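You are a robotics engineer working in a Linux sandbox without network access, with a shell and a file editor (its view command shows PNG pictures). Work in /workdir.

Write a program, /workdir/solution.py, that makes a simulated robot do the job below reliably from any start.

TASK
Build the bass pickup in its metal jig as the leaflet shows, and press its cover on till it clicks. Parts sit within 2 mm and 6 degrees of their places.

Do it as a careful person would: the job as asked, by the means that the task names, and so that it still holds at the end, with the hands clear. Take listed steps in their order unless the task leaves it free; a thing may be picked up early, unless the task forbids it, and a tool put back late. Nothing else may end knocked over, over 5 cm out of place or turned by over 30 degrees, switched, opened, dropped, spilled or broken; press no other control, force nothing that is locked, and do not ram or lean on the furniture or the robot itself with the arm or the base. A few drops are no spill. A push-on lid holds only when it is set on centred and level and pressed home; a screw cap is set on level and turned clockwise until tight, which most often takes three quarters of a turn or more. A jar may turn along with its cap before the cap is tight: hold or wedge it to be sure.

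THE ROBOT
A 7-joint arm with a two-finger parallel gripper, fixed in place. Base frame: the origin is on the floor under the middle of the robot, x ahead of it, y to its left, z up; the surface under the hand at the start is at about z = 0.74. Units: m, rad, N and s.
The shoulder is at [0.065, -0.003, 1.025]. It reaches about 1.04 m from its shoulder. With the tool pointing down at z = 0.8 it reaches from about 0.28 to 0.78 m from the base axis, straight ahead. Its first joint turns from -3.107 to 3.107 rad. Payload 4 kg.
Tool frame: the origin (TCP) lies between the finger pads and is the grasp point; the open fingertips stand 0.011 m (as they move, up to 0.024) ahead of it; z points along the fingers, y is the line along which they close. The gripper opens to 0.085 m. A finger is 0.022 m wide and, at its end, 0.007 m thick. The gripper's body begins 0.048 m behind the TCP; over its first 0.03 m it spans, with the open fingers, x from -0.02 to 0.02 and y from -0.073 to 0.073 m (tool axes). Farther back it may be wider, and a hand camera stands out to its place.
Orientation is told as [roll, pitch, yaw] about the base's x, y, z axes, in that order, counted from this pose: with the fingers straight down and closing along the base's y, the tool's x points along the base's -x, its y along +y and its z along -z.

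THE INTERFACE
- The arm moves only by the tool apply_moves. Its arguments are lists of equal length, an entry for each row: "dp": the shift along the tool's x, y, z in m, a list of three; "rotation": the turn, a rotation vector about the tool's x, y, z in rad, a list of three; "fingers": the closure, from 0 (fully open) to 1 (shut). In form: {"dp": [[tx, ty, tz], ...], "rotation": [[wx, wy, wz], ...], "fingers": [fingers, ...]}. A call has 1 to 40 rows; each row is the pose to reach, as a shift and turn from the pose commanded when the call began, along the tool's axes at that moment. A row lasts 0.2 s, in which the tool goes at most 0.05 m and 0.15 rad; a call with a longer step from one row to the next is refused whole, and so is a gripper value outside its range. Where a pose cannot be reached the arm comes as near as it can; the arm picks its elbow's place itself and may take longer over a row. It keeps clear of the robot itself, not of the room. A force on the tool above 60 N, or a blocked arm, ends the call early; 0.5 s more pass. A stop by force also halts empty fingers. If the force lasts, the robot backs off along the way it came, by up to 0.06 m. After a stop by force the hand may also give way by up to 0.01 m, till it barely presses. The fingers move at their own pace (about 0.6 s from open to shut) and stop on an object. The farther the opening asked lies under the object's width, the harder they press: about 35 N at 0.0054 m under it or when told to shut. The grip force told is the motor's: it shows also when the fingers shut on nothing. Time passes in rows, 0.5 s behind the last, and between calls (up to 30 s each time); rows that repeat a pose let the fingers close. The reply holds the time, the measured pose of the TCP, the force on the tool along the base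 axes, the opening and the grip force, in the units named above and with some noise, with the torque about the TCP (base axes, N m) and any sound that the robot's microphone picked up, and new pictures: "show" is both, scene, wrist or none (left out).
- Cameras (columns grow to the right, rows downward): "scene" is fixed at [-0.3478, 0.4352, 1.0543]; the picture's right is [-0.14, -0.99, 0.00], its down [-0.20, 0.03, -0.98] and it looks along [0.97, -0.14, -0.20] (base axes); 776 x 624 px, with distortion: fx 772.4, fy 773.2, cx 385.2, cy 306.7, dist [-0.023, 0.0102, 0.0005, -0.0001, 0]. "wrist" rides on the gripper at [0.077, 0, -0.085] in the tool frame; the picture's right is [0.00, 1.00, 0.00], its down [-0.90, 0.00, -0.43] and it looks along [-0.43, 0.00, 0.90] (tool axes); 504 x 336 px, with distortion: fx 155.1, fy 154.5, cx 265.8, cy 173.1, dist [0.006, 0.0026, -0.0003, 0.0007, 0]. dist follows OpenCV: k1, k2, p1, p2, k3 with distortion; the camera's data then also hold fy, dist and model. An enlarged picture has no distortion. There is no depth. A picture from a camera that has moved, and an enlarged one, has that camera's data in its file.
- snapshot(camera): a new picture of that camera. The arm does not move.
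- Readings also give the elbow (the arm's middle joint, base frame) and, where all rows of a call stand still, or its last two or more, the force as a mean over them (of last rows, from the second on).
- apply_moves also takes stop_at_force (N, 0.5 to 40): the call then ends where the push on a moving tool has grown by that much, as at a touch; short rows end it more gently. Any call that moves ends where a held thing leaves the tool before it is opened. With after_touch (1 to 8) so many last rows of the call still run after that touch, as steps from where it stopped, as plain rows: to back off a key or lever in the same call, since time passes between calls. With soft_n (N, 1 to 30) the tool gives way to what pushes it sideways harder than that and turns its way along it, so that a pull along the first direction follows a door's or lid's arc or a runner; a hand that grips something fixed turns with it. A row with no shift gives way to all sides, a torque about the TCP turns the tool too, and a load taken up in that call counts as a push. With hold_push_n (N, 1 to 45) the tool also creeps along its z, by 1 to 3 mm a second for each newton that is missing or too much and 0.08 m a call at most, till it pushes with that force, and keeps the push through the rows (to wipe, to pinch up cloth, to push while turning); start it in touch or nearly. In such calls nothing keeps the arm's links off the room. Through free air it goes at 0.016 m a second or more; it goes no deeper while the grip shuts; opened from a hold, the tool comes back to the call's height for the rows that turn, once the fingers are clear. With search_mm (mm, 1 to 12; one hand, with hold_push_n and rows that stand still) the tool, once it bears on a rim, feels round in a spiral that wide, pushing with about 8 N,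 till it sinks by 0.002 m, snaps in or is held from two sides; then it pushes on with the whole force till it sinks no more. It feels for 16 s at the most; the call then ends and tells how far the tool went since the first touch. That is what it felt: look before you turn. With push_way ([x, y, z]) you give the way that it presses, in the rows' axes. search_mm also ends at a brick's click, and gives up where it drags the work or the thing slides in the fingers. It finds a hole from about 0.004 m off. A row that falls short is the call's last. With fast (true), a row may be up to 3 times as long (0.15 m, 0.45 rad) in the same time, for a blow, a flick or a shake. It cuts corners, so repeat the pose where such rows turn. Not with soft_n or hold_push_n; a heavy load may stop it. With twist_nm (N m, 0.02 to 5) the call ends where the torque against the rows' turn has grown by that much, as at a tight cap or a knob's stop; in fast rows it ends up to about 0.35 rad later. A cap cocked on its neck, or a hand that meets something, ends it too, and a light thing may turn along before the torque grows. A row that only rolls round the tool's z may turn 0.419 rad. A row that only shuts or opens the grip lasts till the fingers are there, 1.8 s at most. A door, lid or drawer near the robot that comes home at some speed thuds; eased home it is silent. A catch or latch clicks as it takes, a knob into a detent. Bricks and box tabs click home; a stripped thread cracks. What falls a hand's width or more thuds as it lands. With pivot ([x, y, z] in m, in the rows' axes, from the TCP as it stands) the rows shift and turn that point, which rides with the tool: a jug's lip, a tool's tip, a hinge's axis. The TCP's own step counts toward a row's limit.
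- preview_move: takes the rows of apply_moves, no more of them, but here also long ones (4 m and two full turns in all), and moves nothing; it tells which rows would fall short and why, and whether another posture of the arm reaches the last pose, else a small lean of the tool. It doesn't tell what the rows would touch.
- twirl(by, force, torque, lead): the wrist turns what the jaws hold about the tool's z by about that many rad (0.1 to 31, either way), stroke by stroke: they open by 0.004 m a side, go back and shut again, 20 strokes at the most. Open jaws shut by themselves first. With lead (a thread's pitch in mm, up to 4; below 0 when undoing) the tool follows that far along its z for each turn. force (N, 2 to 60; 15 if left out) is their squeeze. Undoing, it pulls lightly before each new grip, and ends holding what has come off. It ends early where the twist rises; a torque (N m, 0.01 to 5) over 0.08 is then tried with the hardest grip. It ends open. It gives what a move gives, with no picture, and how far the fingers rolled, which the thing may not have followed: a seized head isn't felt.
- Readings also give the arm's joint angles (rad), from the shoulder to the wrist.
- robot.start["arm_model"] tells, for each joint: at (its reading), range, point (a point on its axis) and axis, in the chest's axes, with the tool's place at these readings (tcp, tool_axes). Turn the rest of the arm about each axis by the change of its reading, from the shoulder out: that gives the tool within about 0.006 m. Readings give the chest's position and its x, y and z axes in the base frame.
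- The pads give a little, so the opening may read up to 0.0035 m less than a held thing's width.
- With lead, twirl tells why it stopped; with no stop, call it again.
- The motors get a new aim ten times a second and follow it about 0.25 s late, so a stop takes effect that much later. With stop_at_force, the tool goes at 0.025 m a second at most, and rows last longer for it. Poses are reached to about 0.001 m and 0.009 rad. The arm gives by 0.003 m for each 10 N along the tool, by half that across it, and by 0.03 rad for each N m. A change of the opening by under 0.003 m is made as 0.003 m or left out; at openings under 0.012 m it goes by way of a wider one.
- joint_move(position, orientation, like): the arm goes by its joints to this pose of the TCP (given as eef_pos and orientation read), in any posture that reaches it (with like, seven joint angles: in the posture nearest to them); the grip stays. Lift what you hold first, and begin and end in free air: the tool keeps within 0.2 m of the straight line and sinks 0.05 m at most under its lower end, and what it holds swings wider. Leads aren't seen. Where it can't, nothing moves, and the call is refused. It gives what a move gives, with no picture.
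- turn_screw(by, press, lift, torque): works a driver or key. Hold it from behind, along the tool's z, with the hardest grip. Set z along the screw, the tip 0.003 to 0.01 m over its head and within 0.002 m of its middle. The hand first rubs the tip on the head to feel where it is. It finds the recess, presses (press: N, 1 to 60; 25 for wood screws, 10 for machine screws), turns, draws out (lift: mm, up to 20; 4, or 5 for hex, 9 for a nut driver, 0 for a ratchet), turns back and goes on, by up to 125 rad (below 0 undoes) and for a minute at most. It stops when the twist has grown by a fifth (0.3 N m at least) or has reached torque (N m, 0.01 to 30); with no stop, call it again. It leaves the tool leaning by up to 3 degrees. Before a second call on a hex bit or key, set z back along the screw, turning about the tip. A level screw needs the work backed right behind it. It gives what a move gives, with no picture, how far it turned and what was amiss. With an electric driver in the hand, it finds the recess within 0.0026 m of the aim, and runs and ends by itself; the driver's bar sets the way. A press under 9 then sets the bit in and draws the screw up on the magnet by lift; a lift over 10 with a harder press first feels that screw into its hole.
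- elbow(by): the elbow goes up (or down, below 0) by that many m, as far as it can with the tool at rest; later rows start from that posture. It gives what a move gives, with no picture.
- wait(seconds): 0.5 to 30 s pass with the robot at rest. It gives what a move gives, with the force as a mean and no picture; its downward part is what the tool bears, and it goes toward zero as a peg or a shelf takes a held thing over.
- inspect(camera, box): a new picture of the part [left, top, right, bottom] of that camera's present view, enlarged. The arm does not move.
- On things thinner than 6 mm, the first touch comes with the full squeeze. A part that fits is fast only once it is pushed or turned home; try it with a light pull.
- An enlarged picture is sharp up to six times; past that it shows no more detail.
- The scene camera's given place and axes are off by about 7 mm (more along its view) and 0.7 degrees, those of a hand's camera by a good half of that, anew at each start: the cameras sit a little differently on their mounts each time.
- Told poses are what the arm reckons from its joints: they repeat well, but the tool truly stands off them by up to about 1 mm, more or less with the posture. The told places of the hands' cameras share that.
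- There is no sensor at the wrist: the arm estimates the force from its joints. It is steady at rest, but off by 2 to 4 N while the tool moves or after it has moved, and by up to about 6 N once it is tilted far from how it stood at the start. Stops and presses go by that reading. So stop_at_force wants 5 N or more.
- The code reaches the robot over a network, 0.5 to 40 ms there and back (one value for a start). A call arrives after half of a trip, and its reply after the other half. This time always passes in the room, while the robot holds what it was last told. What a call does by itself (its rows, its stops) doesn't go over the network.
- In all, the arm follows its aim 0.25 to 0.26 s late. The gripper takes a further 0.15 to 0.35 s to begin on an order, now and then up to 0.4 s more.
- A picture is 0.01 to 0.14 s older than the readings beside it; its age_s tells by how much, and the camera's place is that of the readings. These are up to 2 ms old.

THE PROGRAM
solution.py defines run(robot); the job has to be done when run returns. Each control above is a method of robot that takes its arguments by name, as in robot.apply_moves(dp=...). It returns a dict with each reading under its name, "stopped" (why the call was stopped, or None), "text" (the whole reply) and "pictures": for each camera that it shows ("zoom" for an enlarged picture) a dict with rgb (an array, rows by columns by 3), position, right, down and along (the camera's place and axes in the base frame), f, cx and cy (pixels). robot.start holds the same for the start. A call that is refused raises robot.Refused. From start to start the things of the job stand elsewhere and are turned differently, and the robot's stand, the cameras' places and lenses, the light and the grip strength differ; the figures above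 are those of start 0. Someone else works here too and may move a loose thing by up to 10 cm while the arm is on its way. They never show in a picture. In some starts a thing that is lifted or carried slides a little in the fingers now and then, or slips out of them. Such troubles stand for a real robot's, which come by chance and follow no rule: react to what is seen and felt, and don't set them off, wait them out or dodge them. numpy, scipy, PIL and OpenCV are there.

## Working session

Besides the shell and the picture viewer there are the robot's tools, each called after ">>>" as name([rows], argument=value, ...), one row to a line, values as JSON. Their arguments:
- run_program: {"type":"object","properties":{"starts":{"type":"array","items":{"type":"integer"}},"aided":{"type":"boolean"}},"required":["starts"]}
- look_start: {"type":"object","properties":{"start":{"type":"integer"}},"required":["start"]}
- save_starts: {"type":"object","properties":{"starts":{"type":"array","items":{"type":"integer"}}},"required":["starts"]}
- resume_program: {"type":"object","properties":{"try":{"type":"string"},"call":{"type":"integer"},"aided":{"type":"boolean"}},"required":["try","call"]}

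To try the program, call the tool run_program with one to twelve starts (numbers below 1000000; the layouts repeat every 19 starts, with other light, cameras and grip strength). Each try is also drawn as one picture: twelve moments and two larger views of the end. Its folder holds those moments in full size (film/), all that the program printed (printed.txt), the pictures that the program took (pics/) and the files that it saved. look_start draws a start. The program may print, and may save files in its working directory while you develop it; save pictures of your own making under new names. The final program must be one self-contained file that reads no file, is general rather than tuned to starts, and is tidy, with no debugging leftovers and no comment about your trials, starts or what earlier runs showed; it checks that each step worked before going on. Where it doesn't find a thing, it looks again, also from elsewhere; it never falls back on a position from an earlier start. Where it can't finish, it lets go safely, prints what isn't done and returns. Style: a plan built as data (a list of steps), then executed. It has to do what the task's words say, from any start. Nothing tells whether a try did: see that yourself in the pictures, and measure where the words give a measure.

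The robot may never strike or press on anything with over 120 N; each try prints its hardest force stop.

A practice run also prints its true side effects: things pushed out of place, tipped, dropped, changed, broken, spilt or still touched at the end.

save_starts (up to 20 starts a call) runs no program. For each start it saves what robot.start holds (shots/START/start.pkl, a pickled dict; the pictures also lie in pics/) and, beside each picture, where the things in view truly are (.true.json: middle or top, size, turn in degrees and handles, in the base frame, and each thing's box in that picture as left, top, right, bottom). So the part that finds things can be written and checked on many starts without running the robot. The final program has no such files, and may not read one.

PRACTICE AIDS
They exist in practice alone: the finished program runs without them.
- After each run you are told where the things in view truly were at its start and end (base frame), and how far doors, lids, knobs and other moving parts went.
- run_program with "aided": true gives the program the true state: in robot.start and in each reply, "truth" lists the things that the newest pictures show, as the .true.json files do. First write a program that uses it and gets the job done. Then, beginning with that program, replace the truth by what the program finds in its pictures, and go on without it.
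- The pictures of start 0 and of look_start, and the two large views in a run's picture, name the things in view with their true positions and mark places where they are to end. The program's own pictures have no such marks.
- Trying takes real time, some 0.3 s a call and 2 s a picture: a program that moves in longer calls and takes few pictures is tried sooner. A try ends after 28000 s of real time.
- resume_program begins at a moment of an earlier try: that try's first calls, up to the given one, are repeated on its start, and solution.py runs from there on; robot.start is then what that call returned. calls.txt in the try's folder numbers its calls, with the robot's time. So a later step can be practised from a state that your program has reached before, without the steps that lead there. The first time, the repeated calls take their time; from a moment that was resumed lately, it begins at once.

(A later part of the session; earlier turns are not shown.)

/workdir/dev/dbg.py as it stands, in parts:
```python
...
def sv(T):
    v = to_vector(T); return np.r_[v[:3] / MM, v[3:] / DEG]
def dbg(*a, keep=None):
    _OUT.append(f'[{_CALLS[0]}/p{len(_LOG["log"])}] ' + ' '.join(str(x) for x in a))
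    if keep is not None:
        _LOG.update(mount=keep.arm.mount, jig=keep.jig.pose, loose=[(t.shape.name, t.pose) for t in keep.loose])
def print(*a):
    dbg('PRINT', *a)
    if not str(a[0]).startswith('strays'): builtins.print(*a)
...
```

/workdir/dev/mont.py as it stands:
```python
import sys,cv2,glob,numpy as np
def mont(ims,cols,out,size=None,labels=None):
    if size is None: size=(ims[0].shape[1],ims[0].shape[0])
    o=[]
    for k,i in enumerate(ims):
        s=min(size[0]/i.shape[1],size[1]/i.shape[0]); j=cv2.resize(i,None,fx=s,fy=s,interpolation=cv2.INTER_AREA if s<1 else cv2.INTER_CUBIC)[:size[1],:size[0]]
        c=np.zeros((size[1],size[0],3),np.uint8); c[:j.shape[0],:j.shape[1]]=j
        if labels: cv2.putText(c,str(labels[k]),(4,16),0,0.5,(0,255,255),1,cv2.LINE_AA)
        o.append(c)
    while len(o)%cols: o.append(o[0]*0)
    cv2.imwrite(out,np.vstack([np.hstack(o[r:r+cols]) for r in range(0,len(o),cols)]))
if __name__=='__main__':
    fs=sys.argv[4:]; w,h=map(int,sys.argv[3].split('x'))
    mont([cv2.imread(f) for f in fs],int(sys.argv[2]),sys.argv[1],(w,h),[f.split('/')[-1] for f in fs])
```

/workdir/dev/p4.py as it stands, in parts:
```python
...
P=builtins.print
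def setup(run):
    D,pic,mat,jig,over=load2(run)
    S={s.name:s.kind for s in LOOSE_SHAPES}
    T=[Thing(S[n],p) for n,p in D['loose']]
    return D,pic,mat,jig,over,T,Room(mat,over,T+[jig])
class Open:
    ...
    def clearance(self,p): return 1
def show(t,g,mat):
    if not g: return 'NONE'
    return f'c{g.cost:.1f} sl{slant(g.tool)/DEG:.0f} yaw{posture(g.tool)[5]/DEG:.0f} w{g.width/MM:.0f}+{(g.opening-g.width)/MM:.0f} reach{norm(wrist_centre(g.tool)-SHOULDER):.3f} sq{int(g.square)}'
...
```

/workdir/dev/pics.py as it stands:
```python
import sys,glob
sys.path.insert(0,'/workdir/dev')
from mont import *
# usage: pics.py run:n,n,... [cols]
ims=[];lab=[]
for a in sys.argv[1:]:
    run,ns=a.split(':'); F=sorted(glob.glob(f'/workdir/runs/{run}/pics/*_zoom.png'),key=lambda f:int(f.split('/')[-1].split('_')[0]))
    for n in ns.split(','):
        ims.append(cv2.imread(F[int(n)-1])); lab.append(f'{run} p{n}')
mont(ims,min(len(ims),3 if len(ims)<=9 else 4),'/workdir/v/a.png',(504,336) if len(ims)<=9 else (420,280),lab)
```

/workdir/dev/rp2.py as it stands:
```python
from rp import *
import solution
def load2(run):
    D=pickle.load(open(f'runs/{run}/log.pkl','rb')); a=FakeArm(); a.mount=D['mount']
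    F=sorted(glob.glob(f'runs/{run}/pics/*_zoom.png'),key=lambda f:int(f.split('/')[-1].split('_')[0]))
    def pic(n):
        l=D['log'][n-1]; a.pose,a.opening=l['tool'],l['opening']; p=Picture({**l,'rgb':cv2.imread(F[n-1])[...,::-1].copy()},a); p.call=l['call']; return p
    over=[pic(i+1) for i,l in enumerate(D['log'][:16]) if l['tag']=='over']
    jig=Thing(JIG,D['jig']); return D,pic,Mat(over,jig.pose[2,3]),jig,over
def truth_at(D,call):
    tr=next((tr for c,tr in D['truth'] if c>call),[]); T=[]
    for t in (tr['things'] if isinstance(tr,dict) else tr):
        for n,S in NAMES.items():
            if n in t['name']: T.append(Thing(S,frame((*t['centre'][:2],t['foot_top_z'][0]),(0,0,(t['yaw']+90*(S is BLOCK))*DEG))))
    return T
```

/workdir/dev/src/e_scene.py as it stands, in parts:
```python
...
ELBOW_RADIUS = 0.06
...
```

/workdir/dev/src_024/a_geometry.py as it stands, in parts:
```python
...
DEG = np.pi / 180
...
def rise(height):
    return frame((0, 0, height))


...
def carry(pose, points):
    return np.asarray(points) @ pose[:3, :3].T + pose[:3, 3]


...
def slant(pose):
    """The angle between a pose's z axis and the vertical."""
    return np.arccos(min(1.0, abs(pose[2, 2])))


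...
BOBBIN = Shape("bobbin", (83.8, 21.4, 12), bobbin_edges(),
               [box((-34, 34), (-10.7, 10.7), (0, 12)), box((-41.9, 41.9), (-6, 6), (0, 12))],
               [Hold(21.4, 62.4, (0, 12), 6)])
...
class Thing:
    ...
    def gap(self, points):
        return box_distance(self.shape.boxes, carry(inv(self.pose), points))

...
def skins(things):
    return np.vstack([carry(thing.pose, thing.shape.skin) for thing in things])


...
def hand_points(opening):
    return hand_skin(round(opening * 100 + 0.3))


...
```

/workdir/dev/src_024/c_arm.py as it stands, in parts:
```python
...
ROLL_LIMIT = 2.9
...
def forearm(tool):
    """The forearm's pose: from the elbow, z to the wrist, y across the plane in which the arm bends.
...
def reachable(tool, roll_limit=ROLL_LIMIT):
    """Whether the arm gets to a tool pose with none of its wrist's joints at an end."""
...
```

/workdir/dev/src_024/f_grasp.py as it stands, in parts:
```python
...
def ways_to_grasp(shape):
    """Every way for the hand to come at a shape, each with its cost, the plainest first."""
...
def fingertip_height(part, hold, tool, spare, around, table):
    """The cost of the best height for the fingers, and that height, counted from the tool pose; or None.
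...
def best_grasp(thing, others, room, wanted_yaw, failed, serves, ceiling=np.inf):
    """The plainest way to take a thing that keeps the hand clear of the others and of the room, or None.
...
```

>>> run_program(starts=[19,21,24,26,31,32,34,35,36,20], aided=true)

```text
start 19: the program ran to its end; ended at 491 s after 326 calls; force stops 0; side effects: none; picture: runs/024_start19/film.png
truly, at the start (base frame, m): brass baseplate middle [0.451, 0.611, 0.751], turned -157.0 degrees; grey ferrite bar middle [0.387, 0.45, 0.744], turned 131.0 degrees; wound bobbin middle [0.365, 0.357, 0.746], turned 36.0 degrees; wound bobbin middle [0.341, 0.56, 0.746], turned -169.0 degrees; steel pole piece middle [0.32, 0.38, 0.751], turned -56.0 degrees; steel pole piece middle [0.674, 0.423, 0.751], turned 147.0 degrees; steel pole piece middle [0.566, 0.557, 0.751], turned -130.0 degrees; steel pole piece middle [0.543, 0.524, 0.751], turned 120.0 degrees; steel pole piece middle [0.457, 0.404, 0.751], turned 81.0 degrees; steel pole piece middle [0.593, 0.197, 0.751], turned 175.0 degrees; steel pole piece middle [0.681, 0.25, 0.751], turned -70.0 degrees; steel pole piece middle [0.389, 0.526, 0.751], turned -66.0 degrees; cream bass pickup cover middle [0.442, 0.305, 0.751], turned -134.0 degrees; hand brush middle [0.12, 0.665, 0.889], turned -43.0 degrees
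truly, at the end (base frame, m): brass baseplate middle [0.504, 0.476, 0.769], turned -45.0 degrees; wound bobbin middle [0.512, 0.485, 0.775], turned 135.0 degrees; wound bobbin middle [0.496, 0.469, 0.775], turned -45.0 degrees; steel pole piece middle [0.516, 0.449, 0.772], turned -61.0 degrees; steel pole piece middle [0.503, 0.462, 0.772], turned 109.0 degrees; steel pole piece middle [0.49, 0.476, 0.772], turned -58.0 degrees; steel pole piece middle [0.476, 0.489, 0.772], turned -147.0 degrees; steel pole piece middle [0.519, 0.478, 0.772], turned 89.0 degrees; steel pole piece middle [0.505, 0.491, 0.772], turned -179.0 degrees; steel pole piece middle [0.532, 0.464, 0.772], turned -51.0 degrees; steel pole piece middle [0.492, 0.505, 0.772], turned -66.0 degrees; cream bass pickup cover middle [0.504, 0.476, 0.772], turned -45.0 degrees; pole block middle [0.571, 0.324, 0.748], turned -45.0 degrees
The pickup is built and its cover has clicked.

start 21: the program ran to its end; ended at 587 s after 369 calls; force stops 0; side effects: none; picture: runs/024_start21/film.png
truly, at the start (base frame, m): brass baseplate middle [0.546, 0.573, 0.751], turned -41.0 degrees; grey ferrite bar middle [0.268, 0.653, 0.744], turned -88.0 degrees; wound bobbin middle [0.387, 0.327, 0.746], turned -46.0 degrees; wound bobbin middle [0.301, 0.59, 0.746], turned 45.0 degrees; steel pole piece middle [0.346, 0.549, 0.751], turned -53.0 degrees; steel pole piece middle [0.342, 0.498, 0.751], turned 88.0 degrees; steel pole piece middle [0.671, 0.458, 0.751], turned 25.0 degrees; steel pole piece middle [0.57, 0.477, 0.751], turned 146.0 degrees; steel pole piece middle [0.226, 0.431, 0.751], turned -82.0 degrees; steel pole piece middle [0.356, 0.41, 0.751],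 turned -85.0 degrees; steel pole piece middle [0.365, 0.579, 0.751], turned 143.0 degrees; steel pole piece middle [0.379, 0.619, 0.751], turned -28.0 degrees; cream bass pickup cover middle [0.633, 0.262, 0.751], turned -143.0 degrees; pole block middle [0.536, 0.359, 0.748], turned -45.0 degrees
truly, at the end (base frame, m): brass baseplate middle [0.469, 0.512, 0.769], turned 136.0 degrees; wound bobbin middle [0.476, 0.52, 0.775], turned -44.0 degrees; wound bobbin middle [0.461, 0.504, 0.775], turned 136.0 degrees; steel pole piece middle [0.481, 0.484, 0.772], turned -61.0 degrees; steel pole piece middle [0.47, 0.527, 0.772], turned 91.0 degrees; steel pole piece middle [0.44, 0.524, 0.772], turned 119.0 degrees; steel pole piece middle [0.497, 0.5, 0.772], turned 149.0 degrees; steel pole piece middle [0.454, 0.51, 0.772], turned -128.0 degrees; steel pole piece middle [0.468, 0.497, 0.772], turned -92.0 degrees; steel pole piece middle [0.456, 0.54, 0.772], turned 144.0 degrees; steel pole piece middle [0.483, 0.513, 0.772], turned -30.0 degrees; cream bass pickup cover middle [0.469, 0.512, 0.772], turned -45.0 degrees; pole block middle [0.536, 0.359, 0.748], turned -45.0 degrees; bass pickup leaflet middle [0.7, 0.643, 0.873], turned -40.0 degrees
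The pickup is built and its cover has clicked.

start 24: the program ran to its end; ended at 522 s after 350 calls; force stops 0; side effects: none; picture: runs/024_start24/film.png
truly, at the start (base frame, m): brass baseplate middle [0.382, 0.423, 0.751], turned -62.0 degrees; grey ferrite bar middle [0.25, 0.643, 0.744], turned -110.0 degrees; wound bobbin middle [0.517, 0.649, 0.746], turned -54.0 degrees; wound bobbin middle [0.243, 0.492, 0.746], turned 39.0 degrees; steel pole piece middle [0.528, 0.266, 0.751], turned -177.0 degrees; steel pole piece middle [0.324, 0.486, 0.751], turned 11.0 degrees; steel pole piece middle [0.22, 0.541, 0.751], turned 0.0 degrees; steel pole piece middle [0.452, 0.219, 0.751], turned -150.0 degrees; steel pole piece middle [0.641, 0.367, 0.751], turned -88.0 degrees; steel pole piece middle [0.647, 0.412, 0.751], turned -147.0 degrees; steel pole piece middle [0.413, 0.651, 0.751], turned 65.0 degrees; steel pole piece middle [0.325, 0.367, 0.751], turned 127.0 degrees; cream bass pickup cover middle [0.591, 0.506, 0.751], turned 76.0 degrees; pole block middle [0.5, 0.395, 0.748], turned -45.0 degrees
truly, at the end (base frame, m): brass baseplate middle [0.434, 0.547, 0.769], turned -45.0 degrees; wound bobbin middle [0.426, 0.539, 0.775], turned -45.0 degrees; wound bobbin middle [0.441, 0.555, 0.775], turned 135.0 degrees; steel pole piece middle [0.435, 0.562, 0.772], turned 178.0 degrees; steel pole piece middle [0.421, 0.575, 0.772], turned 6.0 degrees; steel pole piece middle [0.405, 0.559, 0.772], turned 120.0 degrees; steel pole piece middle [0.448, 0.548, 0.772], turned -150.0 degrees; steel pole piece middle [0.462, 0.535, 0.772], turned -90.0 degrees; steel pole piece middle [0.432, 0.533, 0.772], turned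 -143.0 degrees; steel pole piece middle [0.419, 0.546, 0.772], turned 102.0 degrees; steel pole piece middle [0.446, 0.519, 0.772], turned 120.0 degrees; cream bass pickup cover middle [0.434, 0.547, 0.772], turned 135.0 degrees; pole block middle [0.5, 0.395, 0.748], turned -45.0 degrees
The pickup is built and its cover has clicked.

start 26: the program ran to its end; ended at 577 s after 365 calls; force stops 0; side effects: none; picture: runs/024_start26/film.png
truly, at the start (base frame, m): brass baseplate middle [0.539, 0.363, 0.751], turned -49.0 degrees; wound bobbin middle [0.346, 0.258, 0.746], turned 115.0 degrees; wound bobbin middle [0.256, 0.315, 0.746], turned 118.0 degrees; steel pole piece middle [0.343, 0.133, 0.751], turned -167.0 degrees; steel pole piece middle [0.595, 0.232, 0.751], turned -9.0 degrees; steel pole piece middle [0.408, 0.415, 0.751], turned 3.0 degrees; steel pole piece middle [0.474, 0.408, 0.751], turned 144.0 degrees; steel pole piece middle [0.434, 0.033, 0.751], turned 176.0 degrees; steel pole piece middle [0.558, 0.269, 0.751], turned 99.0 degrees; steel pole piece middle [0.609, 0.103, 0.751], turned 35.0 degrees; steel pole piece middle [0.396, 0.061, 0.751], turned -101.0 degrees; cream bass pickup cover middle [0.639, 0.28, 0.751], turned -40.0 degrees; pole block middle [0.536, 0.147, 0.748], turned -45.0 degrees; bass pickup leaflet middle [0.633, 0.527, 0.873], turned -38.0 degrees
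truly, at the end (base frame, m): brass baseplate middle [0.469, 0.3, 0.769], turned -45.0 degrees; wound bobbin middle [0.477, 0.307, 0.775], turned 135.0 degrees; wound bobbin middle [0.461, 0.292, 0.775], turned -45.0 degrees; steel pole piece middle [0.47, 0.314, 0.772], turned -173.0 degrees; steel pole piece middle [0.455, 0.298, 0.772], turned 103.0 degrees; steel pole piece middle [0.468, 0.285, 0.772], turned -2.0 degrees; steel pole piece middle [0.484, 0.301, 0.772], turned 152.0 degrees; steel pole piece middle [0.497, 0.287, 0.772], turned -175.0 degrees; steel pole piece middle [0.441, 0.312, 0.772], turned 90.0 degrees; steel pole piece middle [0.482, 0.272, 0.772], turned 25.0 degrees; steel pole piece middle [0.457, 0.328, 0.772], turned -96.0 degrees; cream bass pickup cover middle [0.469, 0.3, 0.772], turned -45.0 degrees; pole block middle [0.536, 0.147, 0.748], turned -45.0 degrees
Trying to set in the baseplate: the baseplate left the fingers.
The pickup is built and its cover has clicked.

start 31: the program ran to its end; ended at 487 s after 327 calls; force stops 0; side effects: none; picture: runs/024_start31/film.png
truly, at the start (base frame, m): brass baseplate middle [0.368, 0.63, 0.751], turned 22.0 degrees; grey ferrite bar middle [0.365, 0.332, 0.744], turned 121.0 degrees; wound bobbin middle [0.333, 0.457, 0.746], turned 150.0 degrees; wound bobbin middle [0.261, 0.389, 0.746], turned -67.0 degrees; steel pole piece middle [0.425, 0.546, 0.751], turned 135.0 degrees; steel pole piece middle [0.69, 0.371, 0.751], turned 77.0 degrees; steel pole piece middle [0.589, 0.386, 0.751], turned 34.0 degrees; steel pole piece middle [0.516, 0.523, 0.751], turned -2.0 degrees; steel pole piece middle [0.414, 0.355, 0.751], turned 59.0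 degrees; steel pole piece middle [0.439, 0.301, 0.751], turned 65.0 degrees; steel pole piece middle [0.612, 0.487, 0.751], turned -43.0 degrees; steel pole piece middle [0.445, 0.181, 0.751], turned 123.0 degrees; cream bass pickup cover middle [0.604, 0.199, 0.751], turned 87.0 degrees; pole block middle [0.536, 0.288, 0.748], turned -45.0 degrees
truly, at the end (base frame, m): brass baseplate middle [0.469, 0.441, 0.769], turned -45.0 degrees; wound bobbin middle [0.477, 0.449, 0.775], turned 135.0 degrees; wound bobbin middle [0.461, 0.433, 0.775], turned -45.0 degrees; steel pole piece middle [0.456, 0.469, 0.772], turned 125.0 degrees; steel pole piece middle [0.454, 0.44, 0.772], turned 57.0 degrees; steel pole piece middle [0.481, 0.413, 0.772], turned 32.0 degrees; steel pole piece middle [0.497, 0.429, 0.772], turned 5.0 degrees; steel pole piece middle [0.47, 0.455, 0.772], turned 64.0 degrees; steel pole piece middle [0.483, 0.442, 0.772], turned 60.0 degrees; steel pole piece middle [0.441, 0.454, 0.772], turned -163.0 degrees; steel pole piece middle [0.468, 0.427, 0.772], turned 123.0 degrees; cream bass pickup cover middle [0.469, 0.441, 0.772], turned 135.0 degrees; pole block middle [0.536, 0.288, 0.748], turned -45.0 degrees; bass pickup leaflet middle [0.694, 0.587, 0.873], turned -43.0 degrees
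The pickup is built and its cover has clicked.

start 32: the program ran to its end; ended at 591 s after 374 calls; force stops 0; side effects: none; picture: runs/024_start32/film.png
truly, at the start (base frame, m): brass baseplate middle [0.317, 0.767, 0.751], turned -143.0 degrees; grey ferrite bar middle [0.238, 0.448, 0.744], turned -59.0 degrees; wound bobbin middle [0.202, 0.561, 0.746], turned 49.0 degrees; wound bobbin middle [0.483, 0.581, 0.746], turned -178.0 degrees; steel pole piece middle [0.582, 0.488, 0.751], turned -14.0 degrees; steel pole piece middle [0.532, 0.443, 0.751], turned -62.0 degrees; steel pole piece middle [0.143, 0.567, 0.751], turned -126.0 degrees; steel pole piece middle [0.412, 0.247, 0.751], turned 0.0 degrees; steel pole piece middle [0.535, 0.539, 0.751], turned 89.0 degrees; steel pole piece middle [0.385, 0.662, 0.751], turned 104.0 degrees; steel pole piece middle [0.295, 0.596, 0.751], turned -13.0 degrees; cream bass pickup cover middle [0.314, 0.385, 0.751], turned 26.0 degrees; hand brush middle [0.014, 0.7, 0.889], turned -43.0 degrees
truly, at the end (base frame, m): brass baseplate middle [0.398, 0.512, 0.769], turned -45.0 degrees; wound bobbin middle [0.39, 0.504, 0.775], turned 135.0 degrees; wound bobbin middle [0.406, 0.52, 0.775], turned 135.0 degrees; steel pole piece middle [0.41, 0.484, 0.772], turned -34.0 degrees; steel pole piece middle [0.413, 0.513, 0.772], turned -57.0 degrees; steel pole piece middle [0.37, 0.524, 0.772], turned 25.0 degrees; steel pole piece middle [0.386, 0.54, 0.772], turned -1.0 degrees; steel pole piece middle [0.397, 0.498, 0.772], turned 84.0 degrees; steel pole piece middle [0.384, 0.511, 0.772], turned 115.0 degrees; steel pole piece middle [0.399, 0.527, 0.772], turned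 -117.0 degrees; steel pole piece middle [0.426, 0.5, 0.772], turned -11.0 degrees; cream bass pickup cover middle [0.398, 0.512, 0.772], turned 135.0 degrees; pole block middle [0.465, 0.359, 0.748], turned -45.0 degrees
The pickup is built and its cover has clicked.

start 34: the program ran to its end; ended at 524 s after 337 calls; force stops 0; side effects: none; picture: runs/024_start34/film.png
truly, at the start (base frame, m): brass baseplate middle [0.367, 0.475, 0.751], turned -156.0 degrees; grey ferrite bar middle [0.393, 0.168, 0.744], turned -6.0 degrees; wound bobbin middle [0.346, 0.608, 0.746], turned -82.0 degrees; wound bobbin middle [0.364, 0.294, 0.746], turned 138.0 degrees; steel pole piece middle [0.446, 0.239, 0.751], turned 154.0 degrees; steel pole piece middle [0.255, 0.378, 0.751], turned -158.0 degrees; steel pole piece middle [0.537, 0.33, 0.751], turned 111.0 degrees; steel pole piece middle [0.476, 0.074, 0.751], turned 168.0 degrees; steel pole piece middle [0.358, 0.368, 0.751], turned 156.0 degrees; steel pole piece middle [0.429, 0.212, 0.751], turned -37.0 degrees; steel pole piece middle [0.309, 0.37, 0.751], turned -107.0 degrees; steel pole piece middle [0.444, 0.285, 0.751], turned -100.0 degrees; cream bass pickup cover middle [0.657, 0.147, 0.751], turned 38.0 degrees; hand brush middle [0.085, 0.558, 0.889], turned -43.0 degrees; maple blank middle [0.073, 0.809, 0.862], turned -45.0 degrees; black test lead middle [0.201, 0.824, 0.855]
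truly, at the end (base frame, m): brass baseplate middle [0.469, 0.37, 0.769], turned -45.0 degrees; wound bobbin middle [0.461, 0.363, 0.775], turned -45.0 degrees; wound bobbin middle [0.477, 0.379, 0.775], turned 135.0 degrees; steel pole piece middle [0.481, 0.343, 0.772], turned -154.0 degrees; steel pole piece middle [0.454, 0.37, 0.772], turned -87.0 degrees; steel pole piece middle [0.441, 0.383, 0.772], turned 118.0 degrees; steel pole piece middle [0.497, 0.358, 0.772], turned -179.0 degrees; steel pole piece middle [0.484, 0.372, 0.772], turned 154.0 degrees; steel pole piece middle [0.468, 0.356, 0.772], turned -46.0 degrees; steel pole piece middle [0.47, 0.385, 0.772], turned -112.0 degrees; steel pole piece middle [0.457, 0.399, 0.772], turned -88.0 degrees; cream bass pickup cover middle [0.469, 0.37, 0.772], turned 135.0 degrees; pole block middle [0.536, 0.218, 0.748], turned -45.0 degrees; bass pickup leaflet middle [0.71, 0.489, 0.873], turned -57.0 degrees
The pickup is built and its cover has clicked.

start 35: the program ran to its end; ended at 1006 s after 331 calls; force stops 0; side effects: none; picture: runs/024_start35/film.png
truly, at the start (base frame, m): brass baseplate middle [0.338, 0.609, 0.751], turned 15.0 degrees; grey ferrite bar middle [0.271, 0.471, 0.744], turned 26.0 degrees; wound bobbin middle [0.206, 0.586, 0.746], turned -150.0 degrees; wound bobbin middle [0.362, 0.329, 0.746], turned -121.0 degrees; steel pole piece middle [0.559, 0.593, 0.751], turned 7.0 degrees; steel pole piece middle [0.218, 0.536, 0.751], turned 170.0 degrees; steel pole piece middle [0.678, 0.331, 0.751], turned 6.0 degrees; steel pole piece middle [0.464, 0.409, 0.751], turned 25.0 degrees; steel pole piece middle [0.645, 0.358, 0.751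], turned 57.0 degrees; steel pole piece middle [0.556, 0.545, 0.751], turned -143.0 degrees; steel pole piece middle [0.649, 0.5, 0.751], turned 65.0 degrees; steel pole piece middle [0.383, 0.422, 0.751], turned -62.0 degrees; cream bass pickup cover middle [0.604, 0.465, 0.751], turned -36.0 degrees; pole block middle [0.536, 0.359, 0.748], turned -45.0 degrees
truly, at the end (base frame, m): brass baseplate middle [0.469, 0.512, 0.769], turned -45.0 degrees; grey ferrite bar middle [0.47, 0.512, 0.765], turned -45.0 degrees; wound bobbin middle [0.206, 0.586, 0.746], turned -150.0 degrees; wound bobbin middle [0.477, 0.519, 0.775], turned -45.0 degrees; steel pole piece middle [0.559, 0.593, 0.751], turned 7.0 degrees; steel pole piece middle [0.218, 0.536, 0.751], turned 170.0 degrees; steel pole piece middle [0.678, 0.331, 0.751], turned 6.0 degrees; steel pole piece middle [0.464, 0.409, 0.751], turned 25.0 degrees; steel pole piece middle [0.645, 0.358, 0.751], turned 57.0 degrees; steel pole piece middle [0.556, 0.545, 0.751], turned -143.0 degrees; steel pole piece middle [0.649, 0.5, 0.751], turned 65.0 degrees; steel pole piece middle [0.383, 0.422, 0.751], turned -62.0 degrees; cream bass pickup cover middle [0.604, 0.465, 0.751], turned -36.0 degrees; pole block middle [0.536, 0.359, 0.748], turned -45.0 degrees; bass pickup leaflet middle [0.666, 0.675, 0.873], turned -47.0 degrees
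Trying to set in the front bobbin: no bobbin is where the hand can take it.
Trying to set in the front bobbin: no bobbin is where the hand can take it.
Trying to set in the front bobbin: no bobbin is where the hand can take it.
Trying to set in the front bobbin: no bobbin is where the hand can take it.
Trying to set in the front bobbin: no bobbin is where the hand can take it.
Trying to set in the front bobbin: no bobbin is where the hand can take it.
Trying to set in the front bobbin: no bobbin is where the hand can take it.
Trying to set in the front bobbin: no bobbin is where the hand can take it.
Not done: set in the front bobbin; set in pole 1 of the rear bobbin; set in pole 2 of the rear bobbin; set in pole 3 of the rear bobbin; set in pole 4 of the rear bobbin; set in pole 1 of the front bobbin; set in pole 2 of the front bobbin; set in pole 3 of the front bobbin; set in pole 4 of the front bobbin; set in the cover; press the cover till it clicks; take the hand away.

start 36: the program ran to its end; ended at 966 s after 342 calls; force stops 0; side effects: none; picture: runs/024_start36/film.png
truly, at the start (base frame, m): brass baseplate middle [0.375, 0.309, 0.751], turned -148.0 degrees; grey ferrite bar middle [0.266, 0.391, 0.744], turned -38.0 degrees; wound bobbin middle [0.456, 0.223, 0.746], turned 48.0 degrees; wound bobbin middle [0.34, 0.514, 0.746], turned -148.0 degrees; steel pole piece middle [0.49, 0.308, 0.751], turned 144.0 degrees; steel pole piece middle [0.3, 0.413, 0.751], turned 58.0 degrees; steel pole piece middle [0.61, 0.312, 0.751], turned 92.0 degrees; steel pole piece middle [0.654, 0.373, 0.751], turned 23.0 degrees; steel pole piece middle [0.669, 0.181, 0.751], turned 48.0 degrees; steel pole piece middle [0.617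, 0.375, 0.751], turned -175.0 degrees; steel pole piece middle [0.5, 0.14, 0.751], turned 60.0 degrees; steel pole piece middle [0.747, 0.2, 0.751], turned -68.0 degrees; cream bass pickup cover middle [0.7, 0.101, 0.751], turned -124.0 degrees; pole block middle [0.607, 0.218, 0.748], turned -45.0 degrees; hand brush middle [0.156, 0.558, 0.889], turned -43.0 degrees
truly, at the end (base frame, m): brass baseplate middle [0.54, 0.37, 0.769], turned -45.0 degrees; grey ferrite bar middle [0.54, 0.37, 0.765], turned 135.0 degrees; wound bobbin middle [0.548, 0.378, 0.775], turned 135.0 degrees; wound bobbin middle [0.34, 0.514, 0.746], turned -148.0 degrees; steel pole piece middle [0.49, 0.308, 0.751], turned 144.0 degrees; steel pole piece middle [0.3, 0.413, 0.751], turned 58.0 degrees; steel pole piece middle [0.61, 0.312, 0.751], turned 92.0 degrees; steel pole piece middle [0.654, 0.373, 0.751], turned 23.0 degrees; steel pole piece middle [0.669, 0.181, 0.751], turned 48.0 degrees; steel pole piece middle [0.617, 0.375, 0.751], turned -175.0 degrees; steel pole piece middle [0.747, 0.2, 0.751], turned -68.0 degrees; cream bass pickup cover middle [0.7, 0.101, 0.751], turned -124.0 degrees; pole block middle [0.607, 0.218, 0.748], turned -45.0 degrees
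Trying to set in the front bobbin: no bobbin is where the hand can take it.
Trying to set in the front bobbin: no bobbin is where the hand can take it.
Trying to set in the front bobbin: no bobbin is where the hand can take it.
Trying to set in the front bobbin: no bobbin is where the hand can take it.
Trying to set in the front bobbin: no bobbin is where the hand can take it.
Trying to set in the front bobbin: no bobbin is where the hand can take it.
Trying to set in the front bobbin: no bobbin is where the hand can take it.
Trying to set in the front bobbin: no bobbin is where the hand can take it.
Not done: set in the front bobbin; set in pole 1 of the rear bobbin; set in pole 2 of the rear bobbin; set in pole 3 of the rear bobbin; set in pole 4 of the rear bobbin; set in pole 1 of the front bobbin; set in pole 2 of the front bobbin; set in pole 3 of the front bobbin; set in pole 4 of the front bobbin; set in the cover; press the cover till it clicks; take the hand away.

start 20: the program ran to its end; ended at 525 s after 346 calls; force stops 0; side effects: none; picture: runs/024_start20/film.png
truly, at the start (base frame, m): brass baseplate middle [0.522, 0.547, 0.751], turned 111.0 degrees; grey ferrite bar middle [0.45, 0.448, 0.744], turned 152.0 degrees; wound bobbin middle [0.382, 0.511, 0.746], turned -37.0 degrees; wound bobbin middle [0.517, 0.293, 0.746], turned 117.0 degrees; steel pole piece middle [0.351, 0.433, 0.751], turned 52.0 degrees; steel pole piece middle [0.486, 0.496, 0.751], turned 157.0 degrees; steel pole piece middle [0.464, 0.366, 0.751], turned -108.0 degrees; steel pole piece middle [0.418, 0.359, 0.751], turned -21.0 degrees; steel pole piece middle [0.464, 0.204, 0.751], turned -107.0 degrees; steel pole piece middle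 [0.668, 0.148, 0.751], turned -134.0 degrees; steel pole piece middle [0.404, 0.398, 0.751], turned -167.0 degrees; steel pole piece middle [0.581, 0.109, 0.751], turned 40.0 degrees; cream bass pickup cover middle [0.76, 0.324, 0.751], turned -44.0 degrees; hand brush middle [0.191, 0.594, 0.889], turned -43.0 degrees; sponge middle [-0.017, 0.797, 0.866]; maple blank middle [0.179, 0.844, 0.862], turned -45.0 degrees
truly, at the end (base frame, m): brass baseplate middle [0.575, 0.406, 0.769], turned 135.0 degrees; wound bobbin middle [0.567, 0.398, 0.775], turned 135.0 degrees; wound bobbin middle [0.582, 0.413, 0.775], turned 135.0 degrees; steel pole piece middle [0.547, 0.418, 0.772], turned -139.0 degrees; steel pole piece middle [0.573, 0.391, 0.772], turned 150.0 degrees; steel pole piece middle [0.587, 0.378, 0.772], turned -108.0 degrees; steel pole piece middle [0.563, 0.434, 0.772], turned -33.0 degrees; steel pole piece middle [0.56, 0.405, 0.772], turned -94.0 degrees; steel pole piece middle [0.589, 0.407, 0.772], turned -126.0 degrees; steel pole piece middle [0.603, 0.393, 0.772], turned 179.0 degrees; steel pole piece middle [0.576, 0.42, 0.772], turned 36.0 degrees; cream bass pickup cover middle [0.575, 0.406, 0.772], turned -45.0 degrees; pole block middle [0.642, 0.253, 0.748], turned -45.0 degrees
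Trying to set in pole 4 of the rear bobbin: pole 4 of the rear bobbin does not go in.
The pickup is built and its cover has clicked.
```

```bash
cd /workdir; for s in 35 36; do grep -n "survey" runs/024_start$s/dbg.txt | cut -c1-250; sed -n '/set in the front bobbin/,$p' runs/024_start$s/dbg.txt | grep -v travel | head -8 | cut -c1-140; done; cat dev/q4.py; grep -n "pole 4 of the rear" -A22 runs/024_start20/dbg.txt | grep -v travel | sed -E 's/(\.[0-9])[0-9]/\1/g; s/  +/ /g; s/\[ /[/g' | cut -c1-130 | head -30
```

```text
14:[45/p24] survey [468.51 511.63 739.66   0.     0.   -44.83] ['cov', 'pol', 'pol', 'pol', 'fer', 'pol', 'pol', 'pol', 'bas', 'bob', 'pol', 'pol', 'bob', 'fer', 'pol']
[102/p36] ===== set in the front bobbin
[114/p45] PRINT Trying to set in the front bobbin: no bobbin is where the hand can take it.
[122/p48]   cand 0.012 0.32 0.39 [613.44 477.99 753.   -10.05 -30.79 140.98] False
[122/p48]   cand 0.012 0.31 0.4 [613.91 478.69 753.33 -11.75 -36.58 139.89] False
[122/p48]   cand 0.012 0.3 0.39 [613.67 478.28 753.11 -10.88 -33.19 140.51] False
[122/p48]   cand 0.012 0.3 0.38 [613.26 477.73 752.98  -9.39 -28.96 141.32] False
[122/p48]   cand 0.012 0.3 0.49 [614.3  479.28 753.72 -13.2  -41.44 138.8 ] False
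[122/p48]   cand 0.012 0.3 0.28 [598.91 457.03 751.55  -9.81 -17.13 140.12] False
14:[45/p24] survey [538.3  370.02 738.96   0.     0.   -44.97] ['pol', 'pol', 'pol', 'pol', 'pol', 'cov', 'pol', 'bob', 'pol', 'pol', 'bas', 'pol', 'bob', 'fer']
[117/p38] ===== set in the front bobbin
[129/p47] PRINT Trying to set in the front bobbin: no bobbin is where the hand can take it.
[136/p50]   cand 0.012 0.33 0.4 [708.08  95.18 749.34  -1.73  -1.2   56.27] False
[136/p50]   cand 0.012 0.33 0.37 [709.37  94.49 750.02  -8.4   -4.96  56.18] False
[136/p50]   cand 0.012 0.33 0.42 [708.06  95.18 749.34  -1.71  -1.11  56.24] False
[136/p50]   cand 0.012 0.32 0.35 [710.27  94.   750.68 -13.19  -7.65  56.05] False
[136/p50]   cand 0.012 0.32 0.36 [711.    93.58 751.28 -17.33  -9.86  55.88] False
[136/p50]   cand 0.012 0.31 0.36 [710.9   93.62 751.23 -16.92  -9.6   55.84] False
from rp2 import *
import builtins; P=builtins.print
run=sys.argv[1]; D,pic,mat,jig,over=load2(run)
c,tr=D['truth'][-1]
for t in (tr['things'] if isinstance(tr,dict) else tr):
    if 'steel' in t['name']: P(t); break
for n in sys.argv[2].split(','):
    p=pic(int(n)); TRACE.clear(); t0=time.time(); F=detect(p,mat,[Thing(JIG,jig.pose)]); P(run,n,[(f.shape.name[:4]+'L'*(f.shape is not f.shape.kind)) for f in F],round(time.time()-t0,1), 'px',round(p.pixel_size(jig.pose)/MM,2))
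    for t in TRACE:
        if 'pole p' in t[0] and t[2]>.3: P('   ',t[1][:2,3].round(4)*1e3,round(heading(t[1])/DEG),np.array(t[2:8]),t[8])
137:[185/p52] ===== set in pole 4 of the rear bobbin
139-[188/p53] look pole piece [419.2 358.4 739.4 -0. -0. -71.0] [-1.0 -0.4]
140-[188/p53] pick [0. 0. 36.5 -0. -180. 0. ] cost 0.0 open 21 slant 0
142-[192/p53] shut 9.1 [-0.4 -1.6 2. ] [0.9 0.1 0.3 0. -0.1 0.1]
144-[195/p54] held [0.3 0.2 0.0 -0.0 0.2 0. ] 0.8
145-[195/p54] guide [-0.4 -0.0 -0. 0. -0. 0. ] 0.7
146-[195/p54] off [0.9 0.4 30.3 -0.2 0.1 -0.1]
147-[197/p55] held [-0.0 0.0 -0. -0.0 -0.0 -0. ] 0.7
148-[197/p55] guide [-0.3 0.0 -0. -0. -0. -0. ] 0.6
149-[197/p55] off [0.2 -0.2 21.3 -0.2 0.0 -0.1]
150-[198/p55] lower 16.0 short 3.9 [-0.5 0.9] [-2.2 -2.7 7.2] None
151-[199/p55] ! stopped in row 3: it sank and bears again, or is held from two sides; the commanded pose is now the measured one N
152-[199/p55] felt [2.1 -1.6 8.3 0.7 0.0 -0.1] [-0.2 -0.4 3.2] stopped in row 3: it sank and bears again, or is held from two side
153:[199/p55] PRINT Trying to set in pole 4 of the rear bobbin: pole 4 of the rear bobbin does not go in.
155-[202/p56] held [-0. -0.0 0.0 0.0 0.1 -0. ] 0.8
156-[202/p56] guide [-0.1 -0.2 -0. 0. -0. 0.0] 0.2
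157-[202/p56] off [0.2 -0.3 30.9 0.1 0.0 -0.1]
158-[204/p57] held [0.0 0.0 0.0 0.0 -0.0 0. ] 0.7
159-[204/p57] guide [0.4 -1.0 0.0 0. 0. 0.2 ] 0.4
160-[204/p57] off [-0.9 1.2 21.2 0.1 0.0 -0.3]
161-[206/p58] held [-0.0 0.0 0.0 0.0 0.0 -0. ] 0.7
162-[206/p58] guide [0.5 -0.8 0.0 0. 0. 0.1] 0.3
163-[206/p58] off [-0.1 0.5 21.7 0.2 0.0 -0.2]
164-[207/p58] lower 16.0 short 3.8 [-0.1 0.9] [-1. -1.3 6.9] None
165-[208/p58] ! stopped in row 3: it sank and bears again, or is held from two sides; the commanded pose is now the measured one N
166-[208/p58] felt [0.5 -0.6 8.6 0.5 -0.0 0.1] [-0.2 -2.3 4.4] stopped in row 3: it sank and bears again, or is held from two side
167-[211/p59] guide [0.4 -0.5 0. 0. 0. 0.0] 0.3
168-[211/p59] seated [0.5 -0.7 0.3 0. -0. -0. ] 0.9
169-[214/p59] touch 0.4 [-2.5 -2.2 8.5]
170-[215/p59] ===== set in pole 1 of the front bobbin
```

```bash
cd /workdir; cat > dev/v3.py <<'E'
from p4 import *
import collections
for run in sys.argv[1:]:
  D,pic,mat,jig,over,T,room=setup(run)
  for b in T:
    if b.shape is not BOBBIN: continue
    oth=[t for t in T+[jig] if t is not b]
    around=skins(oth); around=around[norm(around-b.pose[:3,3],axis=1)<.2]
    P(run,sv(b.pose),carry(inv(mat.pose),b.pose[:3,3])*1e3,'near',[(t.shape.name[:3],round(b.gap(skins([t]))*1e3)) for t in oth if b.gap(skins([t]))<.04], show(b,best_grasp(b,oth,room,0,[],lambda g:True),mat))
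E
python3 dev/v3.py 024_start35 024_start36; python3 dev/pics.py 024_start20:54,55,56,57,58,59
```

```text
024_start35 [205.38 585.85 739.56   0.    -0.    30.03] [-305.4   100.45   -0.11] near [('pol', 31)] NONE
024_start35 [362.08 330.1  739.78   0.    -0.    59.3 ] [-14.07  29.11   0.12] near [] c0.8 sl0 yaw-121 w21+12 reach0.451 sq1
024_start36 [338.09 515.08 739.32   0.     0.    32.1 ] [-310.84  194.27    0.36] near [] NONE
024_start36 [454.73 222.7  739.1    0.    -0.    47.54] [-21.64  69.96   0.13] near [] c0.9 sl0 yaw-132 w21+12 reach0.456 sq1
```

View /workdir/v/a.png

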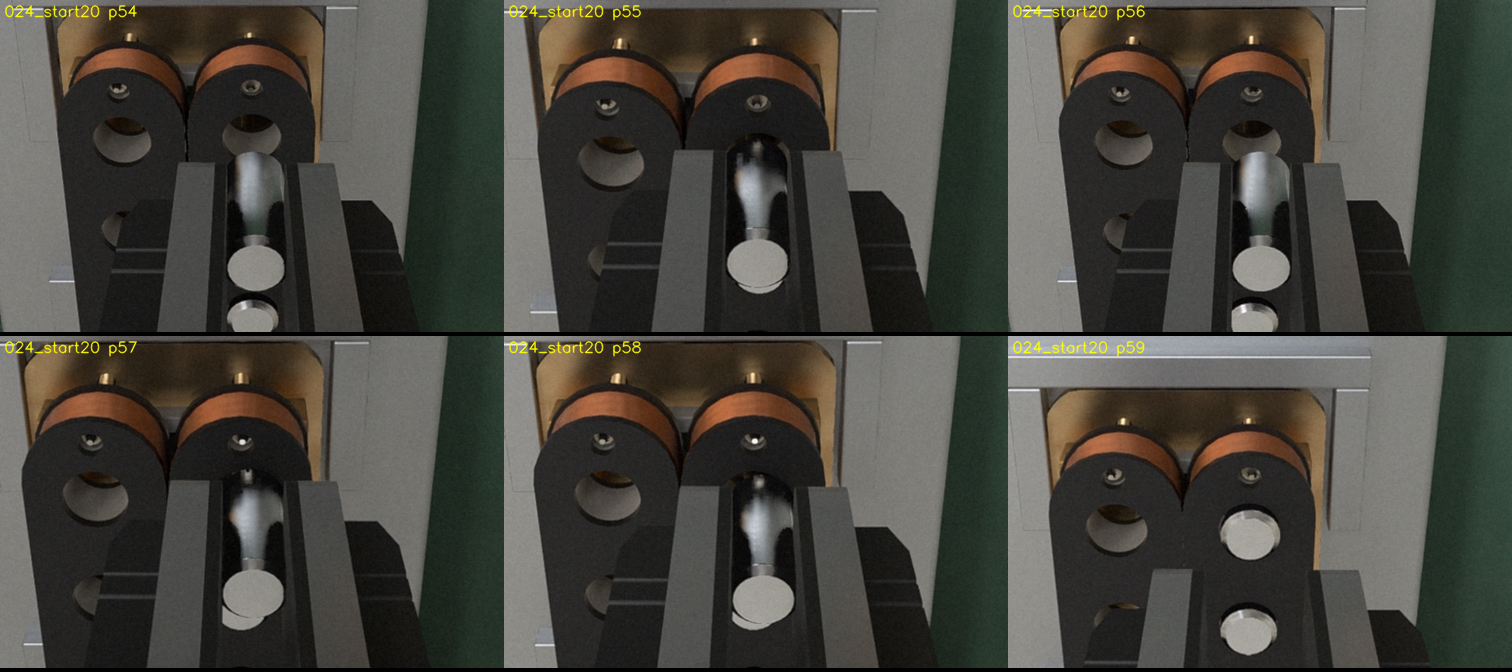

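```bash
cd /workdir; python3 - <<'E'
import glob,re,numpy as np
def nums(s): return [float(x) for x in re.findall(r'-?\d+\.?\d*',s)]
for f in sorted(glob.glob('runs/024_*/dbg.txt')):
    L=open(f).read().split('\n'); O=[];W=[];F=0;G=[]
    for i,l in enumerate(L):
        t=l.split('] ',1)[-1]
        if t.startswith('off'): last=nums(t)
        if t.startswith('guide'): G.append(nums(t)[-1])
        if t.startswith('lower 16'): O.append(last[:2]); W.append(nums(t)[3:5] if 0 else nums(t.split('[')[1])[:2])
        F+=t.startswith('felt')
    O=np.array(O).reshape(-1,2);W=np.array(W).reshape(-1,2)
    if len(O): print(f[9:16],'off mean',O.mean(0).round(2),'sd',O.std(0).round(2),'max',np.hypot(*O.T).max().round(2),'| lower',W.mean(0).round(2),np.hypot(*W.T).max().round(2),'felt',F,'minq',min(G))
E
cat > dev/p8.py <<'E'
from p4 import *
import collections
D,pic,mat,jig,over,T,room=setup(sys.argv[1]); b=min((t for t in T if t.shape is BOBBIN),key=lambda t:carry(inv(mat.pose),t.middle)[0]); oth=[t for t in T+[jig] if t is not b]
P(sv(inv(mat.pose)@b.pose),mat.half_width); around=skins(oth); around=around[norm(around-b.pose[:3,3],axis=1)<.2]; R=[]; C=collections.Counter()
for cost,hold,turn,fingers,spare in ways_to_grasp(b.shape):
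    part=Thing(b.shape,b.pose@turn); tool=part.pose@hold.pose@fingers
    if not(reachable(tool,ROLL_LIMIT-.15) and reachable(rise(.056)@tool,ROLL_LIMIT-.15)): C['reach']+=1; continue
    f=fingertip_height(part,hold,tool,spare,around,room.table)
    if not f: C['tips',hold.width]+=1; continue
    tool=rise(f[1])@tool; h=carry(tool,hand_points(hold.width+spare)); C['room']+=1
    cl=[min(room.clearance(h+[0,0,z]) for z in (0,.026,.052)),room.clearance(forearm(tool)[None,:3,3])-ELBOW_RADIUS]
    R.append((min(cl),cl,cost,slant(tool)/DEG,h))
P(C)
for r in sorted(R,key=lambda r:-r[0])[:3]:
    h=np.vstack([r[4]+[0,0,z] for z in (0,.026,.052)]); k=np.argmin([room.clearance(p[None]) for p in h[::3]])*3
    P(np.array(r[1])*1e3,round(r[2],1),round(r[3]),carry(inv(mat.pose),h[k])*1e3)
for y in (.05,.1,.15,.2,.25): P(y,[int(1e3*max([x for x in np.arange(.2,.45,.002) if room.clearance(carry(mat.pose,[(-x,y,z)]))>0])) for z in (.01,.04,.07,.09,.11,.13,.16,.2,.25,.3)])
E
python3 dev/p8.py 024_start35; python3 dev/p8.py 024_start36; python3 dev/pics.py 024_start35:8 024_start36:8 024_start34:8; ls runs/024_start35/film | head -20
```

```text
start19 off mean [ 0.01 -0.24] sd [0.34 0.35] max 0.99 | lower [-0.1 -0.1] 0.62 felt 0 minq 0.36
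start20 off mean [0.17 0.09] sd [0.36 0.32] max 0.84 | lower [0.08 0.17] 1.07 felt 2 minq 0.29
start21 off mean [-0.13 -0.17] sd [0.43 0.37] max 1.15 | lower [-0.2   0.27] 0.92 felt 1 minq 0.2
start24 off mean [0.12 0.01] sd [0.33 0.38] max 1.04 | lower [0.26 0.11] 0.72 felt 0 minq 0.36
start26 off mean [0.12 0.  ] sd [0.35 0.34] max 0.76 | lower [0.14 0.  ] 0.73 felt 0 minq 0.53
start31 off mean [-0.06 -0.02] sd [0.51 0.18] max 1.05 | lower [0.16 0.01] 0.59 felt 0 minq 0.52
start32 off mean [ 0.04 -0.1 ] sd [0.24 0.44] max 0.75 | lower [-0.03  0.02] 0.51 felt 0 minq 0.45
start34 off mean [ 0.16 -0.23] sd [0.31 0.21] max 0.81 | lower [ 0.14 -0.05] 0.62 felt 0 minq 0.51
[-305.4   100.45   -0.11    0.     -0.     74.77] 0.34409204682488326
Counter({'room': 1516, 'reach': 600, ('tips', 0.0214): 224})
[-25.85 224.31] 17.7 22 [-352.94  125.42  119.92]
[-26.66 224.34] 15.7 22 [-353.75  125.94  121.6 ]
[-26.71 226.81] 18.1 29 [-350.29  145.7   112.54]
0.05 [354, 354, 354, 354, 334, 284, 284, 284, 284, 334]
0.1 [354, 354, 354, 354, 324, 334, 324, 324, 284, 344]
0.15 [354, 354, 354, 354, 334, 334, 334, 334, 334, 334]
0.2 [354, 354, 354, 354, 334, 334, 334, 334, 334, 334]
0.25 [354, 354, 354, 354, 334, 334, 334, 334, 334, 344]
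[-310.84  194.27    0.36   -0.      0.     77.09] 0.343109708321249
Counter({'room': 1420, 'reach': 720, ('tips', 0.0214): 200})
[-23.25 156.48] 17.7 22 [-359.36  217.29  119.92]
[-23.95 152.13] 18.1 29 [-360.06  213.25  123.43]
[-24.08 156.49] 15.7 22 [-360.19  217.78  121.6 ]
0.05 [354, 354, 354, 354, 284, 284, 284, 284, 284, 344]
0.1 [354, 354, 354, 354, 324, 324, 324, 324, 284, 344]
0.15 [354, 354, 354, 354, 344, 344, 344, 344, 334, 344]
0.2 [354, 354, 354, 354, 344, 344, 344, 344, 344, 344]
0.25 [354, 354, 354, 354, 344, 344, 344, 344, 344, 344]
00_0s.png
01_26s.png
02_49s.png
03_101s.png
04_126s.png
05_178s.png
06_252s.png
07_364s.png
08_485s.png
09_628s.png
10_788s.png
11_1006s.png
```

View /workdir/v/a.png

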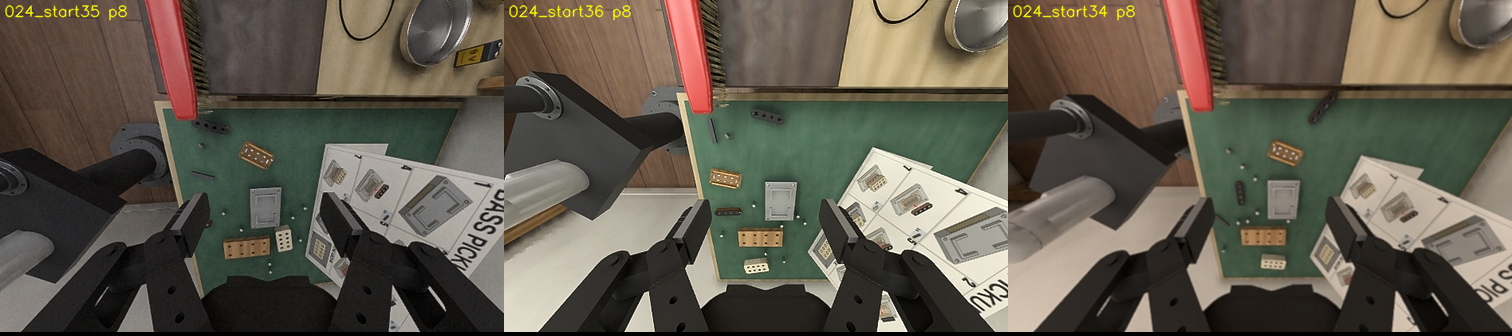

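```bash
cd /workdir; for s in 19 21 24 32; do awk '/=====/{st=$0} /guide/{ if ($NF<0.5) print FILENAME, substr(st,index(st,"set in")+7), $0}' runs/024_start$s/dbg.txt; done | sed -E 's/(\.[0-9])[0-9] /\1 /g; s/  +/ /g; s/\[ /[/g; s/runs.024_start//; s/.dbg.txt//' | cut -c1-110; grep -B8 -A5 felt runs/024_start21/dbg.txt | grep -v travel | sed -E 's/(\.[0-9])[0-9] /\1 /g; s/  +/ /g; s/\[ /[/g' | cut -c1-110
```

```text
19 pole 4 of the front bobbin [283/p71] guide [-0.2 0.3 -0. -0. -0. -0.08] 0.36
21 pole 3 of the front bobbin [303/p78] guide [-0.0 0.3 0. -0. -0. -0.04] 0.24
21 pole 3 of the front bobbin [310/p80] guide [-0.0 -0.3 0. 0. 0. 0.02] 0.31
21 pole 4 of the front bobbin [324/p82] guide [-0.1 -0.3 -0. 0. -0. 0.06] 0.23
21 pole 4 of the front bobbin [326/p83] guide [0.3 -0.3 0. 0. 0. 0.07] 0.2
24 pole 2 of the front bobbin [265/p65] guide [0.0 0.4 0. -0. -0. 0.03] 0.36
32 pole 4 of the rear bobbin [224/p57] guide [-0.5 0.2 -0. -0. -0. -0.06] 0.45
[324/p82] held [0.6 0.2 -0. -0.1 -0.1 -0. ] 0.67
[324/p82] guide [-0.1 -0.3 -0. 0. -0. 0.06] 0.23
[324/p82] off [0.5 0.7 31.0 -0.1 -0.3 -0.14]
[326/p83] held [-0.0 0.0 0. -0.0 0.0 0. ] 0.7
[326/p83] guide [0.3 -0.3 0. 0. 0. 0.07] 0.2
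[326/p83] off [-0.5 -0.1 21.4 0.2 -0.0 -0.14]
[327/p83] lower 16.0 short 4.5 [-0.1 0.91] [0.4 0.1 7.7] None
[328/p83] ! stopped in row 3: it sank and bears again, or is held from two sides; the commanded pose is now th
[328/p83] felt [-0.2 0.5 9.7 0.2 -1.2 -0.2 ] [1. -0.4 2.4] stopped in row 3: it sank and bears again, or is he
[331/p84] guide [-0.5 -0.0 -0. 0. -0. 0.03] 0.73
[331/p84] seated [0.1 -0.3 -0.0 0. -0. 0. ] 0.97
[334/p84] touch 0.6 [0. -1.5 8.6]
[335/p84] ===== set in the cover
```

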